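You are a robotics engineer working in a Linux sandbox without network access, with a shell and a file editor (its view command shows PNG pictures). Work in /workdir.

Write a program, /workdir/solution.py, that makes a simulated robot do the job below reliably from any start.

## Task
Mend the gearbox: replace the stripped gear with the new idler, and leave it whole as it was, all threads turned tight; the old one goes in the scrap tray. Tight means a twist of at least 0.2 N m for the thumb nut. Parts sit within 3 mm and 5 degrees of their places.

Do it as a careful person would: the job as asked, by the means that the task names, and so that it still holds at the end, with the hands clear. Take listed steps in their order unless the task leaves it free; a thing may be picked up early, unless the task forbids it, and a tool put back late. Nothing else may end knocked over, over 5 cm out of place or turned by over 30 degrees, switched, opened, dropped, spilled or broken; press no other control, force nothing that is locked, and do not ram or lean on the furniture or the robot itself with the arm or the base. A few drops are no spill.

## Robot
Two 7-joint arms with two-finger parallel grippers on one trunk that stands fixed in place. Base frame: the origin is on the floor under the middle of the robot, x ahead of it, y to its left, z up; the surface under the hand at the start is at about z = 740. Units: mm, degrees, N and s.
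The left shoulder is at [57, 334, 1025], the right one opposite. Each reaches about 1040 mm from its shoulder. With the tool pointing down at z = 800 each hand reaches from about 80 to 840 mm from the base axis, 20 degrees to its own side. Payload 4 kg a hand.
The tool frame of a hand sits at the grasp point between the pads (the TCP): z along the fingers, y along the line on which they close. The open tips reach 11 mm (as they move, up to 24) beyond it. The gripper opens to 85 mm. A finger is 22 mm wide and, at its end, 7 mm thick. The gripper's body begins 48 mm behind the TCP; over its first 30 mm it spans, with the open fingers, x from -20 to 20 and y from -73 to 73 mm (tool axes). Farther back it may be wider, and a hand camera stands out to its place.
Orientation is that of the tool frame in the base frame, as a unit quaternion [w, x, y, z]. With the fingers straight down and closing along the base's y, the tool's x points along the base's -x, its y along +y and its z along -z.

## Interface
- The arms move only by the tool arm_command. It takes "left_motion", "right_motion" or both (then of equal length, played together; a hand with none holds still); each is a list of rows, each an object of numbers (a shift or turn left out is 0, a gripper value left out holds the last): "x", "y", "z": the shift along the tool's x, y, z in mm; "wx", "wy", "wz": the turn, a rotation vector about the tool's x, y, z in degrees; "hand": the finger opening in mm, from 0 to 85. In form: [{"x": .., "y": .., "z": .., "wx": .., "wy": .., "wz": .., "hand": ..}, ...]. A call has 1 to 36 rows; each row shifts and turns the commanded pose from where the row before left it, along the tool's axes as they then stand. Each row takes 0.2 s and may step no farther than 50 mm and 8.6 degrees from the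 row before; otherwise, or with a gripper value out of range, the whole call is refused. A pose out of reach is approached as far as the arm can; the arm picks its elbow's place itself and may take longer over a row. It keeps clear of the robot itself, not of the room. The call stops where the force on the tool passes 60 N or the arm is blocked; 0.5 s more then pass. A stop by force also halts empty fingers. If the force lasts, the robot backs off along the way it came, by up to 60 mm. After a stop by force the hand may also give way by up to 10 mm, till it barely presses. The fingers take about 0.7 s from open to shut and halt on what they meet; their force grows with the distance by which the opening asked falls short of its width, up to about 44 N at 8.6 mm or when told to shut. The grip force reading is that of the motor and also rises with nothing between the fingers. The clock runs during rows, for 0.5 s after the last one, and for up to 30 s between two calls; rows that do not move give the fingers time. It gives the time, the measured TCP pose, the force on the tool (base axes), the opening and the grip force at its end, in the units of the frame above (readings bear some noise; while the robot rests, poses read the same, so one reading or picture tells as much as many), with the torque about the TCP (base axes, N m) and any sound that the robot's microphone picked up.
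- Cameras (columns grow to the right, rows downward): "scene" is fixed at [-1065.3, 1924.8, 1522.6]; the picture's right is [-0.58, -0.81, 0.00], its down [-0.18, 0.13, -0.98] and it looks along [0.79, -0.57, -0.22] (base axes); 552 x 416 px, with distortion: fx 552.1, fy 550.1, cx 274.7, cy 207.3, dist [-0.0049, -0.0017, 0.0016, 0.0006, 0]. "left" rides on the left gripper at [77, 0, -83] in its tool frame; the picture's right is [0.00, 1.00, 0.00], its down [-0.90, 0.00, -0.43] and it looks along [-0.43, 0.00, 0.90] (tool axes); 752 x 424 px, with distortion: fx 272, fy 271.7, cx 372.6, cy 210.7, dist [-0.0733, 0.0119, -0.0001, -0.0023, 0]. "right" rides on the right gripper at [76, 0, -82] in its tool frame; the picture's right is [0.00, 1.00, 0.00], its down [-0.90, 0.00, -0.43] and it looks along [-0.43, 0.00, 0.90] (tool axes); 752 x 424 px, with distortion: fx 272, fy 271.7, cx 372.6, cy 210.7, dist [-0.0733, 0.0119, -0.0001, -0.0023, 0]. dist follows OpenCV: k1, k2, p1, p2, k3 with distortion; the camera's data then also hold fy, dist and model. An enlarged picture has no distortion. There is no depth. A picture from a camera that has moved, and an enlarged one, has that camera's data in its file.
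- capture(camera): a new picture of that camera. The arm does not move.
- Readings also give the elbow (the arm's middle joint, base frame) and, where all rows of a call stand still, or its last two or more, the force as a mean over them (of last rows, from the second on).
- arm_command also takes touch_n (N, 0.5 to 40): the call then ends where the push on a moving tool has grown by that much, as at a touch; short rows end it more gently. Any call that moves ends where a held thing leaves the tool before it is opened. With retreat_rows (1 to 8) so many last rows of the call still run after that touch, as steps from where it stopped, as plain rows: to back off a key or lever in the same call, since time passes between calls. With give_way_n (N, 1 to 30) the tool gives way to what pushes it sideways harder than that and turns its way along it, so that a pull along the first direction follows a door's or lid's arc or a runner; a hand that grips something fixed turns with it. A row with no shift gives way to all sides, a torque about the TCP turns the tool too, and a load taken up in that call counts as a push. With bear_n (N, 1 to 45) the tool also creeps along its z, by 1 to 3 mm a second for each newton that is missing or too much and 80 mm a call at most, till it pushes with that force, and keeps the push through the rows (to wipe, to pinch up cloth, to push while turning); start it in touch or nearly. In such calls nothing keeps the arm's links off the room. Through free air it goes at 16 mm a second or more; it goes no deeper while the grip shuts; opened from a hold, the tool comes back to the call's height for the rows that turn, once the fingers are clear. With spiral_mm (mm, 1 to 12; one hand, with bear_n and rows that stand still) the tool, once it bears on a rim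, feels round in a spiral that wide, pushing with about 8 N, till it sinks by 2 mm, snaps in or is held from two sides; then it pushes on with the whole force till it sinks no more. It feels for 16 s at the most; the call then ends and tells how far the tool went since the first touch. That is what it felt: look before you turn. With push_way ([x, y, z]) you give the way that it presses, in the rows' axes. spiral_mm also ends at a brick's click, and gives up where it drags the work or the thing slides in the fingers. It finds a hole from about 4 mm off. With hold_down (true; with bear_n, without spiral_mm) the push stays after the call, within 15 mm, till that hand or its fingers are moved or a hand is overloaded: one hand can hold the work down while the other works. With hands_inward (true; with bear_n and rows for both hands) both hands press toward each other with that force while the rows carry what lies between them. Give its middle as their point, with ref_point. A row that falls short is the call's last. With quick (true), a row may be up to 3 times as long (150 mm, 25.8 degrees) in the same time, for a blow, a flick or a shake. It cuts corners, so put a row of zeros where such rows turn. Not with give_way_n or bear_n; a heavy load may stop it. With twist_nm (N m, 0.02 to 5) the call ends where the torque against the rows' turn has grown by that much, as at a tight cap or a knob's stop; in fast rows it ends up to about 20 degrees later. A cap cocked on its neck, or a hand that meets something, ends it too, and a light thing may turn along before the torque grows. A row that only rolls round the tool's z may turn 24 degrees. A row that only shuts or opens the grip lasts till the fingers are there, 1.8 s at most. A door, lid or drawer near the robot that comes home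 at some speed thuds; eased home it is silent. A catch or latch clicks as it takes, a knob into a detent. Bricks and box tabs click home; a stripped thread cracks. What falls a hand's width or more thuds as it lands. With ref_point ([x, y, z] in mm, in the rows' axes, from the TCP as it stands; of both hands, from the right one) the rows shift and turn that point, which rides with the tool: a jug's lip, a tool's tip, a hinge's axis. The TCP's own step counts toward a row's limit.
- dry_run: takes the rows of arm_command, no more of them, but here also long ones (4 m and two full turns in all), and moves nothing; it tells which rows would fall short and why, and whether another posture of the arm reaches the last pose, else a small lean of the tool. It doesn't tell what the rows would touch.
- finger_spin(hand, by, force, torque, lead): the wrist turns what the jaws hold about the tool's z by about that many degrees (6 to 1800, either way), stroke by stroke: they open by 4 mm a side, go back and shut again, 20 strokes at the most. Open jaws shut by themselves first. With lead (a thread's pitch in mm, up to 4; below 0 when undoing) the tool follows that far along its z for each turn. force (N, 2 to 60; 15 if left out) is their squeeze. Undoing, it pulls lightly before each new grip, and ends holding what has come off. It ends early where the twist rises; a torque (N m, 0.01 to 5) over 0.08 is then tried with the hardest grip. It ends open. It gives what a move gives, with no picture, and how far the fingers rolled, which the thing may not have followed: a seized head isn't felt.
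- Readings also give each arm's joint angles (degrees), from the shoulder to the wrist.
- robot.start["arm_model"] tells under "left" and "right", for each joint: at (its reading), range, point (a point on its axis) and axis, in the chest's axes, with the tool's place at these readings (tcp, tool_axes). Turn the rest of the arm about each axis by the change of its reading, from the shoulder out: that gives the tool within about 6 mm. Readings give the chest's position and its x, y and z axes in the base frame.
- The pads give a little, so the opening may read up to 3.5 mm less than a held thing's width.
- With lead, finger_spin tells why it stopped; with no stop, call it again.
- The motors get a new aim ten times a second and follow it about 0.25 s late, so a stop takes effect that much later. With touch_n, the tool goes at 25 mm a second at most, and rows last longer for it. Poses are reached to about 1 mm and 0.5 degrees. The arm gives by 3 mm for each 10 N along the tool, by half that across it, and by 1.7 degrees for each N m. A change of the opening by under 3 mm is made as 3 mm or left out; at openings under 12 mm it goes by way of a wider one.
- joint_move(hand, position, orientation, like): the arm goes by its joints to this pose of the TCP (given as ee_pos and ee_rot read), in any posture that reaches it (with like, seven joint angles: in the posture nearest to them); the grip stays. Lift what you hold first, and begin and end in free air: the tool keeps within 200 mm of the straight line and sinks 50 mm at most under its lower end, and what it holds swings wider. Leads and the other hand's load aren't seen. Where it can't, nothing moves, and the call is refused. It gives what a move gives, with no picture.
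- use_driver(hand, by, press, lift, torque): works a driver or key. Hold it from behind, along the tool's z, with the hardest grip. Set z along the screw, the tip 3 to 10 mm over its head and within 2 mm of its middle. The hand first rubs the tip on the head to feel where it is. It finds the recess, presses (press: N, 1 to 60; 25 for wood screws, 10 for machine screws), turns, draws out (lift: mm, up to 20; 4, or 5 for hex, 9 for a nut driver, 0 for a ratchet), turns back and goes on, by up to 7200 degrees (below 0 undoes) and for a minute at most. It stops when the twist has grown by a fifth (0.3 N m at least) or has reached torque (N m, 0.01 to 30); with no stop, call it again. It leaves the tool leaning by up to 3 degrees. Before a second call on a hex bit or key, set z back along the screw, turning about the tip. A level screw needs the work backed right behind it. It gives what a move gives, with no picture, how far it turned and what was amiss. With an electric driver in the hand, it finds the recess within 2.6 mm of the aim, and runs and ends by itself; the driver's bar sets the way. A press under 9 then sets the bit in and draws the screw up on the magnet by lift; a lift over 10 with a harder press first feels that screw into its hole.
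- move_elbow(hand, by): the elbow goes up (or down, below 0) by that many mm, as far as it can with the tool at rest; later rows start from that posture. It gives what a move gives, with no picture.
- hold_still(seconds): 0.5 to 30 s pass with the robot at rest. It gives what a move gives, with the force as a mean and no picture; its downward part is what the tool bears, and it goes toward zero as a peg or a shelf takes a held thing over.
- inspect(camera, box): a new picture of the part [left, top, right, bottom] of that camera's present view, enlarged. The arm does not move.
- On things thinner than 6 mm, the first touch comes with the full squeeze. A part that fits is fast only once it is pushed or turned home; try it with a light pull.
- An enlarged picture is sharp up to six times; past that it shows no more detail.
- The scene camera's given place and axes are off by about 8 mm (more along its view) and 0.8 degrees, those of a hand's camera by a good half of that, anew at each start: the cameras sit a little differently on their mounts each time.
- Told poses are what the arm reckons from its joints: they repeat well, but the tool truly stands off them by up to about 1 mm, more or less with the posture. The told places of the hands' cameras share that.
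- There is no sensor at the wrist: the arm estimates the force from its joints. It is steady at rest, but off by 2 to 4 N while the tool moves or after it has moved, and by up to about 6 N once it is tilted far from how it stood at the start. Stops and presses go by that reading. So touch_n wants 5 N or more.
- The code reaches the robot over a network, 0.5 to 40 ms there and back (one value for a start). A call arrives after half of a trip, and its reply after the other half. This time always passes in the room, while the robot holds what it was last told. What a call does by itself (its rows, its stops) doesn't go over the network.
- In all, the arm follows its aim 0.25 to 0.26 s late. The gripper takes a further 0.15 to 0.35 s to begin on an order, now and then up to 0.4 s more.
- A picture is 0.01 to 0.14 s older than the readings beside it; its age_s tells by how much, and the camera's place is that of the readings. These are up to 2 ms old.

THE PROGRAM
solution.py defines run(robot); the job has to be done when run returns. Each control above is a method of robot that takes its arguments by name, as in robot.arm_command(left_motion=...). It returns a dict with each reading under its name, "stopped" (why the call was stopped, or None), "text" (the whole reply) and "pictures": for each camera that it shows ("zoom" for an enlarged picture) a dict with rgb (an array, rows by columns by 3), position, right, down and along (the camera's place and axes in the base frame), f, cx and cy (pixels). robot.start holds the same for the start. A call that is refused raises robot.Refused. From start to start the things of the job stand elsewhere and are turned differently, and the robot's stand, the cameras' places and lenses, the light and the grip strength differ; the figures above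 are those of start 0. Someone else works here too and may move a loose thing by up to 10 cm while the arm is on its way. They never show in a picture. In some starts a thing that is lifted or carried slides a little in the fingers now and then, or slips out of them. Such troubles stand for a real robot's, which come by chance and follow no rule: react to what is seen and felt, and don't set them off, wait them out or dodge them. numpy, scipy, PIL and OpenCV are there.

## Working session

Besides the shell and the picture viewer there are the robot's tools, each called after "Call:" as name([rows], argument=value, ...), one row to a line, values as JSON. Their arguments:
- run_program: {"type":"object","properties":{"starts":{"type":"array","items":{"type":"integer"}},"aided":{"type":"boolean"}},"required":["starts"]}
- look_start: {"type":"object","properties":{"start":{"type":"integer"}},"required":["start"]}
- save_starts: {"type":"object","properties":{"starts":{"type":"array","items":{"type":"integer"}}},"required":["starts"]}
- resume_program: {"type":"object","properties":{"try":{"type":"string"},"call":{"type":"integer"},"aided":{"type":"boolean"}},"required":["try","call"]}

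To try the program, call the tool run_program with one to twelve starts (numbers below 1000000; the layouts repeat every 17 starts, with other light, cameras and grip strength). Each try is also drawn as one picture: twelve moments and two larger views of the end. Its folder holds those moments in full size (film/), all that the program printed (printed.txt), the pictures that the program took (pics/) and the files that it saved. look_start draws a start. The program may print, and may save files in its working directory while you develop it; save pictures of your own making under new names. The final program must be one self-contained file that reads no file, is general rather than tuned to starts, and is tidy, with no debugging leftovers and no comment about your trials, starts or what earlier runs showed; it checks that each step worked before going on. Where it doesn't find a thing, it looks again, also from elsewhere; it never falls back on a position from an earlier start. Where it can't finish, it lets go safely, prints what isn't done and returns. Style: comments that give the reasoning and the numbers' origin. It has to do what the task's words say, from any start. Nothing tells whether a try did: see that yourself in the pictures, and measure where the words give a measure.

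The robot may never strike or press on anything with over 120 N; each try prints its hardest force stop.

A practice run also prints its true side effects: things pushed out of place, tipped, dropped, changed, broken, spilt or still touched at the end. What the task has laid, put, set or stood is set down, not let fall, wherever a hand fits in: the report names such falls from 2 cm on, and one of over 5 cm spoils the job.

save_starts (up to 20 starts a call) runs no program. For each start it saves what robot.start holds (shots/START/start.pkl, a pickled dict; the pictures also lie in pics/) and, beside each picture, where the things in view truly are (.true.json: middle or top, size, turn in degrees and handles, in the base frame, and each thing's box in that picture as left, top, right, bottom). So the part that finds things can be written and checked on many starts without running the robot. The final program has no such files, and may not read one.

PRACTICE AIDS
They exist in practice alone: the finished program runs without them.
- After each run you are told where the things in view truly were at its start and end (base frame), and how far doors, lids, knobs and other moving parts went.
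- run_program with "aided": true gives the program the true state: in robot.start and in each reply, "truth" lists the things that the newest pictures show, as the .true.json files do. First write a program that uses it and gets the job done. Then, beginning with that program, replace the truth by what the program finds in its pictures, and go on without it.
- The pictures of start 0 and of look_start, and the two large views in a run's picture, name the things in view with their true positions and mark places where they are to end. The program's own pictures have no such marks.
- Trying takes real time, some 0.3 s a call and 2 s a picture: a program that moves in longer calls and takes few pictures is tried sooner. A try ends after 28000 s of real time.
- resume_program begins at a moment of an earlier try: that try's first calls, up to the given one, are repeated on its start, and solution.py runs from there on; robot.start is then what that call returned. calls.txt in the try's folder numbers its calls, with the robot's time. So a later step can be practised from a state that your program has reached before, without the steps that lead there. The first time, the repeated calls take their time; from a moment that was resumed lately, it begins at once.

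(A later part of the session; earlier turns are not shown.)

```bash
cd /workdir && cat dev/e9.py | cut -c1-200; cut -c1-330 runs/010_start0/printed.txt | tail -40; tail -9 runs/037_start5008/calls.txt; grep -c . runs/037_start5008/calls.txt
```

```text
def run(robot):
    x = C(robot, 'left')
    def ny():
        t = robot.capture(camera='scene')['truth']
        return [(th['yaw'], th['foot_top_z']) for th in t if th['name'] == 'thumb nut' and th['centre'][1] > 0]
    def yaw():
        R = X.pose(x)[1]; return np.degrees(np.arctan2(-R[1, 0], -R[0, 0]))
    def test(tag, rows, tw):
        y0 = yaw(); x.cmd(rows, twist_nm=tw)
        print(tag, tw, 'turned %.1f' % ((y0 - yaw() + 180) % 360 - 180), 'STOP' if x.last['stopped'] else '-', ny(), x.last['left_wrist_torque'][2], x.last.get('sound', ''))
    x.quiet = True
    for tw in (0.3, 0.5, 0.7, 0.9):
        for rep in range(2):
            x.cmd([dict(hand=0)])
            test('tight slow', [dict(wz=1.5)] * 16, tw)
            x.cmd([dict(hand=34)]); x.cmd([dict(wz=-15)])
    x.call('finger_spin', hand='left', by=60, torque=0.3, lead=1.0, force=30); print(ny())
    x.call('finger_spin', hand='left', by=60, torque=0.6, lead=1.0, force=30); print(ny())
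    x.cmd([dict(hand=0)])
    for tw in (0.2, 0.3, 0.4, 0.5, 0.6, 0.8):
        test('undo slow', [dict(wz=-1.5)] * 12, tw)
    for tw in (0.15, 0.2, 0.3, 0.3, 0.4):
        test('free slow', [dict(wz=-2)] * 10, tw)
    for tw in (0.2, 0.3, 0.3, 0.3, 0.3, 0.3, 0.3, 0.3, 0.4,0.4,0.4):
        test('redo slow', [dict(wz=3)] * 12, tw)
    x.cmd([dict(hand=34)])
    x.go(x.cp + [0, 0, 100])
    x.go([520, 200, 950], down(90))
    y = C(robot, 'right'); y.last = x.last; y.sync()
    y.go([420, -120, 1000], down(0))
    y.go([420, -120, 980], down(60, -55))
    y.snap('hand0')
    x.last = y.last
    x.go([520, 200, 950], down(150), hand=85)
    y.last = x.last
    y.snap('hand1')
tight slow 0.3 turned 20.6 STOP [(112.0, [795.0, 814.0])] -0.15 
tight slow 0.3 turned 1.7 STOP [(112.0, [795.0, 814.0])] -0.39 
tight slow 0.5 turned 23.3 - [(111.0, [795.0, 814.0])] 0.3 
tight slow 0.5 turned 18.5 STOP [(109.0, [795.0, 814.0])] 0.06 
tight slow 0.7 turned 23.4 - [(108.0, [795.0, 814.0])] 0.27 
tight slow 0.7 turned 23.6 - [(108.0, [795.0, 814.0])] 0.25 
tight slow 0.9 turned 23.4 - [(107.0, [795.0, 814.0])] 0.08 
tight slow 0.9 turned 23.4 - [(107.0, [795.0, 814.0])] 0.38 
finger_spin{'hand': 'left', 'by': 60, 'torque': 0.3, 'lead': 1.0, 'force': 30}: 564s p=[629.4 149.3 819.6] yaw=120.9 F=[-1.0, 0.7, 0.2] Tz=-0.02 w=38.4 ['fingers rolled: 1.0', 'strokes: 2', 'stopped: the twist at the wrist rose to the torque asked for']
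[(107.0, [795.0, 814.0])]
finger_spin{'hand': 'left', 'by': 60, 'torque': 0.6, 'lead': 1.0, 'force': 30}: 572s p=[630.  149.5 819.6] yaw=60.8 F=[-0.3, 0.1, 0.3] Tz=-0.04 w=38.4 ['fingers rolled: 60.0', 'strokes: 1']
[(105.0, [795.0, 814.0])]
undo slow 0.2 turned -0.7 STOP [(105.0, [795.0, 814.0])] 0.26 
undo slow 0.3 turned -1.0 STOP [(105.0, [795.0, 814.0])] 0.3 
undo slow 0.4 turned -2.8 STOP [(106.0, [795.0, 814.0])] 0.11 
undo slow 0.5 turned -17.4 - [(107.0, [795.0, 814.0])] -0.27 
undo slow 0.6 turned -17.7 - [(108.0, [795.0, 814.0])] -0.36 
undo slow 0.8 turned -18.1 - [(109.0, [795.0, 814.0])] -0.35 
free slow 0.15 turned -5.8 STOP [(110.0, [795.0, 814.0])] 0.12 
free slow 0.2 turned -0.7 STOP [(110.0, [795.0, 814.0])] 0.16 
free slow 0.3 turned -4.6 STOP [(110.0, [795.0, 814.0])] 0.14 
free slow 0.3 turned -1.3 STOP [(110.0, [795.0, 814.0])] 0.03 
free slow 0.4 turned -1.0 STOP [(110.0, [795.0, 814.0])] 0.09 
redo slow 0.2 turned 2.2 STOP [(110.0, [795.0, 814.0])] -0.23 
redo slow 0.3 turned 1.8 STOP [(110.0, [795.0, 814.0])] -0.27 
redo slow 0.3 turned 2.1 STOP [(110.0, [795.0, 814.0])] -0.35 
redo slow 0.3 turned 5.6 STOP [(109.0, [795.0, 814.0])] -0.24 
redo slow 0.3 turned 3.4 STOP [(109.0, [795.0, 814.0])] -0.21 
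redo slow 0.3 turned 4.0 STOP [(109.0, [795.0, 814.0])] -0.17 
redo slow 0.3 turned 1.1 STOP [(109.0, [795.0, 814.0])] -0.15 
redo slow 0.3 turned 11.2 STOP [(108.0, [795.0, 814.0])] -0.43 
redo slow 0.4 turned 5.3 STOP [(108.0, [795.0, 814.0])] -0.25 
redo slow 0.4 turned 35.0 - [(107.0, [795.0, 814.0])] 0.18 
redo slow 0.4 turned 36.0 - [(106.0, [795.0, 814.0])] 0.28 
go: 623s p=[ 420.  -118.9 1000.5] yaw=-0.2 F=[-2.5, -2.8, 0.2] Tz=-0.12 w=44.8 
go: 626s p=[ 420.4 -120.   980.8] yaw=59.9 F=[3.7, -0.7, 2.2] Tz=0.01 w=44.8 
252 674.4 s arm_command
253 679.8 s arm_command
254 680.7 s arm_command
255 686.1 s arm_command
256 691.4 s arm_command
257 692.3 s arm_command
258 692.3 s inspect
259 693.9 s arm_command
260 700.9 s arm_command
260
```

```bash
cd /workdir && cp solution.py dev/final_037.py && cat > solution.py <<'E'
"""Test only: how hard is the nut between the open fingers?"""
import numpy as np
def run(robot):
    s = robot.start
    h = min(('left', 'right'), key=lambda n: s[n + '_ee_pos'][2])
    def cmd(rows, **k): return robot.arm_command(**{h + '_motion': rows}, **k)
    def nut():
        t = [x for x in robot.capture(camera=h)['truth'] if x['name'] == 'thumb nut']
        t = min(t, key=lambda x: np.hypot(*(np.array(x['centre'][:2]) - s[h + '_ee_pos'][:2])))
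        return t['yaw'], t['tilt']
    print(h, 'nut', nut())
    for tw in (0.15, 0.2, 0.25):
        out = []
        for rep in range(2):
            out.append(bool(cmd([dict(wz=1.5)] * 8, twist_nm=tw)['stopped']))
        print('open fingers, limit', tw, 'stops', out)
    for tq in (0.2, 0.25, 0.3):
        r = robot.finger_spin(hand=h, by=40, torque=tq, force=30)
        print('finger_spin', tq, [l for l in r['text'].split('\n') if l.startswith(('fingers', 'stopped'))], nut())
    r = cmd([dict(hand=0)]); print('grip', r[h + '_grasp_force'])
    for tw in (0.2, 0.25, 0.3):
        r = cmd([dict(wz=-1.5)] * 10, twist_nm=tw)
        print('undo, limit', tw, 'stopped', bool(r['stopped']), nut())
    r = cmd([dict(wz=-3)] * 10); print('undo 30 deg', r[h + '_wrist_torque'][2], nut())
    cmd([dict(hand=34)])
E
for s in 5008 5001 5005 5010; do echo $s $(grep inspect runs/037_start$s/calls.txt | tail -9 | awk '{print $1"@"$2}'); done
```

```text
5008 168@403.1 178@425.1 200@504.6 207@526.7 210@535.5 216@549.6 226@571.7 251@668.7 258@692.3
5001 236@597.2 246@619.4 268@701.1 275@723.9 279@737.6 285@747.9 295@770.5 320@866.9 327@890.8
5005 174@426.2 184@447.6 212@551.1 219@573.9 222@579.2 228@589.5 238@611.5 260@689.2 267@711.2
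5010 172@429.4 182@451.3 204@528.5 211@550.8 215@565.1 221@574.3 232@597.8 257@688.4 264@712.7
```

Call:
resume_program(try="037_start5008", call=257, aided=true)

```text
start 5008: the program ran to its end; ended at 748 s after 23 calls; force stops 0; side effects: none; picture: runs/038_start5008/film.png
truly, at the start (base frame, mm): output gear middle [680.0, 78.0, 778.0], turned -90.0 degrees; idler middle [766.0, 289.0, 751.0], turned 171.0 degrees; gearbox cover middle [680.0, 115.0, 799.0], turned -90.0 degrees; thumb nut middle [680.0, 199.0, 805.0], turned -90.0 degrees; thumb nut middle [680.0, 31.0, 805.0], turned -90.0 degrees; stripped gear middle [680.0, 128.0, 778.0], turned -83.0 degrees; steer scrap top [690.0, -105.0, 744.0], turned -90.0 degrees; scrap tray middle [690.0, -105.0, 752.0], turned -90.0 degrees
truly, at the end (base frame, mm): output gear middle [680.0, 78.0, 778.0], turned -90.0 degrees; idler middle [680.0, 128.0, 778.0], turned 172.0 degrees; gearbox cover middle [680.0, 115.0, 799.0], turned -90.0 degrees; thumb nut middle [680.0, 199.0, 805.0], turned -58.0 degrees; thumb nut middle [680.0, 31.0, 805.0], turned -53.0 degrees; stripped gear middle [688.0, -108.0, 755.0], turned -113.0 degrees; steer scrap top [690.0, -105.0, 744.0], turned -90.0 degrees; scrap tray middle [690.0, -105.0, 752.0], turned -90.0 degrees; leaflet middle [997.0, 63.0, 873.0], turned -100.0 degrees; sampler barrel middle [705.0, 455.0, 780.0], turned -90.0 degrees
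left nut (-54.0, 0)
open fingers, limit 0.15 stops [True, True]
open fingers, limit 0.2 stops [True, False]
open fingers, limit 0.25 stops [False, False]
finger_spin 0.2 ['fingers rolled: 2.0', 'stopped: the twist at the wrist rose to the torque asked for'] (-54.0, 0)
finger_spin 0.25 ['fingers rolled: 2.0', 'stopped: the twist at the wrist rose to the torque asked for'] (-54.0, 0)
finger_spin 0.3 ['fingers rolled: 11.0', 'stopped: the twist at the wrist rose to the torque asked for'] (-54.0, 0)
grip 51.0
undo, limit 0.2 stopped True (-54.0, 0)
undo, limit 0.25 stopped True (-54.0, 0)
undo, limit 0.3 stopped True (-54.0, 0)
undo 30 deg -0.03 (-53.0, 0)
```

Call:
resume_program(try="037_start5001", call=274, aided=true)

```text
start 5001: the program ran to its end; ended at 775 s after 23 calls; force stops 0; side effects: none; picture: runs/039_start5001/film.png
truly, at the start (base frame, mm): output gear middle [680.0, 28.0, 778.0], turned -90.0 degrees; idler middle [584.0, 131.0, 751.0], turned -134.0 degrees; gearbox cover middle [680.0, 65.0, 799.0], turned -90.0 degrees; thumb nut middle [680.0, 149.0, 805.0], turned -90.0 degrees; thumb nut middle [680.0, -19.0, 805.0], turned -90.0 degrees; stripped gear middle [680.0, 79.0, 778.0], turned -83.0 degrees; steer scrap top [690.0, -155.0, 744.0], turned -90.0 degrees; scrap tray middle [690.0, -155.0, 752.0], turned -90.0 degrees; drive shoe middle [620.0, 435.0, 759.0], turned -90.0 degrees; sampler barrel middle [705.0, 405.0, 780.0], turned -90.0 degrees
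truly, at the end (base frame, mm): output gear middle [680.0, 28.0, 778.0], turned -90.0 degrees; idler middle [680.0, 79.0, 778.0], turned -128.0 degrees; gearbox cover middle [680.0, 65.0, 799.0], turned -90.0 degrees; thumb nut middle [680.0, 149.0, 805.0], turned 71.0 degrees; thumb nut middle [599.0, -177.0, 749.0], turned 129.0 degrees; stripped gear middle [688.0, -153.0, 755.0], turned -97.0 degrees; steer scrap top [690.0, -155.0, 744.0], turned -90.0 degrees; leaflet middle [906.0, 87.0, 873.0], turned -97.0 degrees; sampler barrel middle [705.0, 405.0, 780.0], turned -90.0 degrees; drive shoe middle [620.0, 435.0, 759.0], turned -90.0 degrees; scrap tray middle [690.0, -155.0, 752.0], turned -90.0 degrees
left nut (69.0, 0)
open fingers, limit 0.15 stops [False, False]
open fingers, limit 0.2 stops [False, False]
open fingers, limit 0.25 stops [False, False]
finger_spin 0.2 ['fingers rolled: 0.0', 'stopped: the twist at the wrist rose to the torque asked for'] (69.0, 0)
finger_spin 0.25 ['fingers rolled: 0.0', 'stopped: the twist at the wrist rose to the torque asked for'] (69.0, 0)
finger_spin 0.3 ['fingers rolled: 40.0'] (69.0, 0)
grip 48.8
undo, limit 0.2 stopped True (69.0, 0)
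undo, limit 0.25 stopped True (69.0, 0)
undo, limit 0.3 stopped True (69.0, 0)
undo 30 deg -0.19 (71.0, 0)
```

Call:
resume_program(try="037_start5005", call=266, aided=true)

```text
start 5005: the program ran to its end; ended at 773 s after 23 calls; force stops 0; side effects: none; picture: runs/040_start5005/film.png
truly, at the start (base frame, mm): output gear middle [630.0, -122.0, 778.0], turned -90.0 degrees; idler middle [542.0, -159.0, 751.0], turned 67.0 degrees; gearbox cover middle [630.0, -85.0, 799.0], turned -90.0 degrees; thumb nut middle [630.0, -1.0, 805.0], turned -90.0 degrees; thumb nut middle [630.0, -169.0, 805.0], turned -90.0 degrees; stripped gear middle [630.0, -72.0, 778.0], turned -83.0 degrees; steer scrap top [730.0, -25.0, 744.0], turned -73.0 degrees; drive shoe middle [570.0, 285.0, 759.0], turned -90.0 degrees; sampler barrel middle [655.0, 255.0, 780.0], turned -90.0 degrees
truly, at the end (base frame, mm): output gear middle [630.0, -122.0, 778.0], turned -90.0 degrees; idler middle [630.0, -72.0, 778.0], turned 67.0 degrees; gearbox cover middle [630.0, -86.0, 799.0], turned -90.0 degrees; thumb nut middle [630.0, -1.0, 805.0], turned 19.0 degrees; thumb nut middle [630.0, -169.0, 805.0], turned 140.0 degrees; stripped gear middle [732.0, -28.0, 755.0], turned -66.0 degrees; steer scrap top [730.0, -25.0, 744.0], turned -73.0 degrees; scrap tray middle [730.0, -25.0, 752.0], turned -73.0 degrees; leaflet middle [925.0, -127.0, 873.0], turned -85.0 degrees; drive shoe middle [570.0, 285.0, 759.0], turned -90.0 degrees; sampler barrel middle [655.0, 255.0, 780.0], turned -90.0 degrees
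right nut (110.0, 0)
open fingers, limit 0.15 stops [False, False]
open fingers, limit 0.2 stops [False, False]
open fingers, limit 0.25 stops [False, True]
finger_spin 0.2 ['fingers rolled: 2.0', 'stopped: the twist at the wrist rose to the torque asked for'] (118.0, 0)
finger_spin 0.25 ['fingers rolled: 1.0', 'stopped: the twist at the wrist rose to the torque asked for'] (120.0, 0)
finger_spin 0.3 ['fingers rolled: 40.0'] (114.0, 0)
grip 51.7
undo, limit 0.2 stopped True (114.0, 0)
undo, limit 0.25 stopped True (114.0, 0)
undo, limit 0.3 stopped True (114.0, 0)
undo 30 deg -0.04 (140.0, 0)
```

```bash
cd /workdir && for d in runs/030_start100* runs/025_start2*; do echo $(basename $d) $(grep "close thumb" $d/log.txt | sed 's/.*force //' | awk '{print $1}' | sort -n | head -1) $(grep inspect $d/calls.txt | tail -1 | awk '{print $1}'); done | sort -k2 -n | head -4
```

```text
025_start202 37.6 260
030_start1008 39.3 347
030_start1007 39.5 266
025_start200 39.7 283
```

```bash
cd /workdir && md5sum dev/final_037.py && cat > solution.py <<'E'
"""Test only: how hard is the nut between the open fingers?"""
import numpy as np
def run(robot):
    s = robot.start
    h = min(('left', 'right'), key=lambda n: s[n + '_ee_pos'][2])
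    def cmd(rows, **k): return robot.arm_command(**{h + '_motion': rows}, **k)
    def nut():
        t = [x for x in robot.capture(camera=h)['truth'] if x['name'] == 'thumb nut']
        t = min(t, key=lambda x: np.hypot(*(np.array(x['centre'][:2]) - s[h + '_ee_pos'][:2])))
        return t['yaw'], t['tilt']
    print(h, 'nut', nut())
    r = cmd([dict(hand=0)]); print('grip', r[h + '_grasp_force'], nut())
    for name, sign in (('tighten', 1), ('undo', -1)):
        for tw in (0.2, 0.25, 0.3):
            r = cmd([dict(wz=1.5 * sign)] * 10, twist_nm=tw)
            print(name, 'limit', tw, 'stopped', bool(r['stopped']), nut())
            cmd([dict(hand=34)]); cmd([dict(wz=2.0 * sign)] * 3); cmd([dict(hand=0)])
    cmd([dict(hand=34)])
E
```

```text
bd03e8da5392df6ca399aa597ee838bd  dev/final_037.py
```

Call:
resume_program(try="037_start5005", call=266, aided=true)

```text
start 5005: the program ran to its end; ended at 741 s after 34 calls; force stops 0; side effects: none; picture: runs/041_start5005/film.png
truly, at the start (base frame, mm): output gear middle [630.0, -122.0, 778.0], turned -90.0 degrees; idler middle [542.0, -159.0, 751.0], turned 67.0 degrees; gearbox cover middle [630.0, -85.0, 799.0], turned -90.0 degrees; thumb nut middle [630.0, -1.0, 805.0], turned -90.0 degrees; thumb nut middle [630.0, -169.0, 805.0], turned -90.0 degrees; stripped gear middle [630.0, -72.0, 778.0], turned -83.0 degrees; steer scrap top [730.0, -25.0, 744.0], turned -73.0 degrees; drive shoe middle [570.0, 285.0, 759.0], turned -90.0 degrees; sampler barrel middle [655.0, 255.0, 780.0], turned -90.0 degrees
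truly, at the end (base frame, mm): output gear middle [630.0, -122.0, 778.0], turned -90.0 degrees; idler middle [630.0, -72.0, 778.0], turned 67.0 degrees; gearbox cover middle [630.0, -86.0, 799.0], turned -90.0 degrees; thumb nut middle [630.0, -1.0, 805.0], turned 19.0 degrees; thumb nut middle [630.0, -169.0, 805.0], turned 111.0 degrees; stripped gear middle [732.0, -28.0, 755.0], turned -66.0 degrees; steer scrap top [730.0, -25.0, 744.0], turned -73.0 degrees; scrap tray middle [730.0, -25.0, 752.0], turned -73.0 degrees; leaflet middle [925.0, -127.0, 873.0], turned -85.0 degrees; drive shoe middle [570.0, 285.0, 759.0], turned -90.0 degrees; sampler barrel middle [655.0, 255.0, 780.0], turned -90.0 degrees
right nut (110.0, 0)
grip 52.1 (110.0, 0)
tighten limit 0.2 stopped True (110.0, 0)
tighten limit 0.25 stopped True (110.0, 0)
tighten limit 0.3 stopped True (110.0, 0)
undo limit 0.2 stopped True (110.0, 0)
undo limit 0.25 stopped True (111.0, 0)
undo limit 0.3 stopped True (111.0, 0)
```

Call:
resume_program(try="025_start202", call=259, aided=true)

```text
start 202: the program ran to its end; ended at 732 s after 34 calls; force stops 0; side effects: none; picture: runs/042_start202/film.png
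truly, at the start (base frame, mm): output gear middle [578.0, -30.0, 778.0], turned -180.0 degrees; idler middle [676.0, 44.0, 751.0], turned -18.0 degrees; gearbox cover middle [615.0, -30.0, 799.0], turned -180.0 degrees; thumb nut middle [699.0, -30.0, 805.0], turned -180.0 degrees; thumb nut middle [531.0, -30.0, 805.0], turned -180.0 degrees; stripped gear middle [629.0, -30.0, 778.0], turned -172.0 degrees; steer scrap top [395.0, -40.0, 744.0], turned -180.0 degrees; leaflet middle [560.0, -338.0, 873.0], turned 171.0 degrees; scrap tray middle [395.0, -40.0, 752.0], turned -180.0 degrees
truly, at the end (base frame, mm): output gear middle [578.0, -30.0, 778.0], turned -180.0 degrees; idler middle [628.0, -30.0, 778.0], turned -23.0 degrees; gearbox cover middle [615.0, -29.0, 799.0], turned 180.0 degrees; thumb nut middle [699.0, -30.0, 805.0], turned 34.0 degrees; thumb nut middle [531.0, -30.0, 805.0], turned 20.0 degrees; stripped gear middle [383.0, -40.0, 755.0], turned -173.0 degrees; steer scrap top [395.0, -40.0, 744.0], turned -180.0 degrees; scrap tray middle [395.0, -40.0, 752.0], turned -180.0 degrees; leaflet middle [560.0, -338.0, 873.0], turned 171.0 degrees; sampler barrel middle [955.0, -55.0, 780.0], turned -180.0 degrees
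right nut (20.0, 0)
grip 37.5 (20.0, 0)
tighten limit 0.2 stopped True (20.0, 0)
tighten limit 0.25 stopped True (20.0, 0)
tighten limit 0.3 stopped False (20.0, 0)
undo limit 0.2 stopped True (20.0, 0)
undo limit 0.25 stopped True (20.0, 0)
undo limit 0.3 stopped True (20.0, 0)
```

```bash
cd /workdir && cp solution.py dev/twist_test.py && cp dev/final_037.py solution.py && md5sum solution.py
```

```text
bd03e8da5392df6ca399aa597ee838bd  solution.py
```

```bash
cd /workdir && md5sum solution.py dev/final_037.py && python3 -m py_compile solution.py && wc -l solution.py && grep -nE "open\(|pickle|np\.load|imread|imwrite|truth" solution.py | head
```

```text
bd03e8da5392df6ca399aa597ee838bd  solution.py
bd03e8da5392df6ca399aa597ee838bd  dev/final_037.py
2221 solution.py
```

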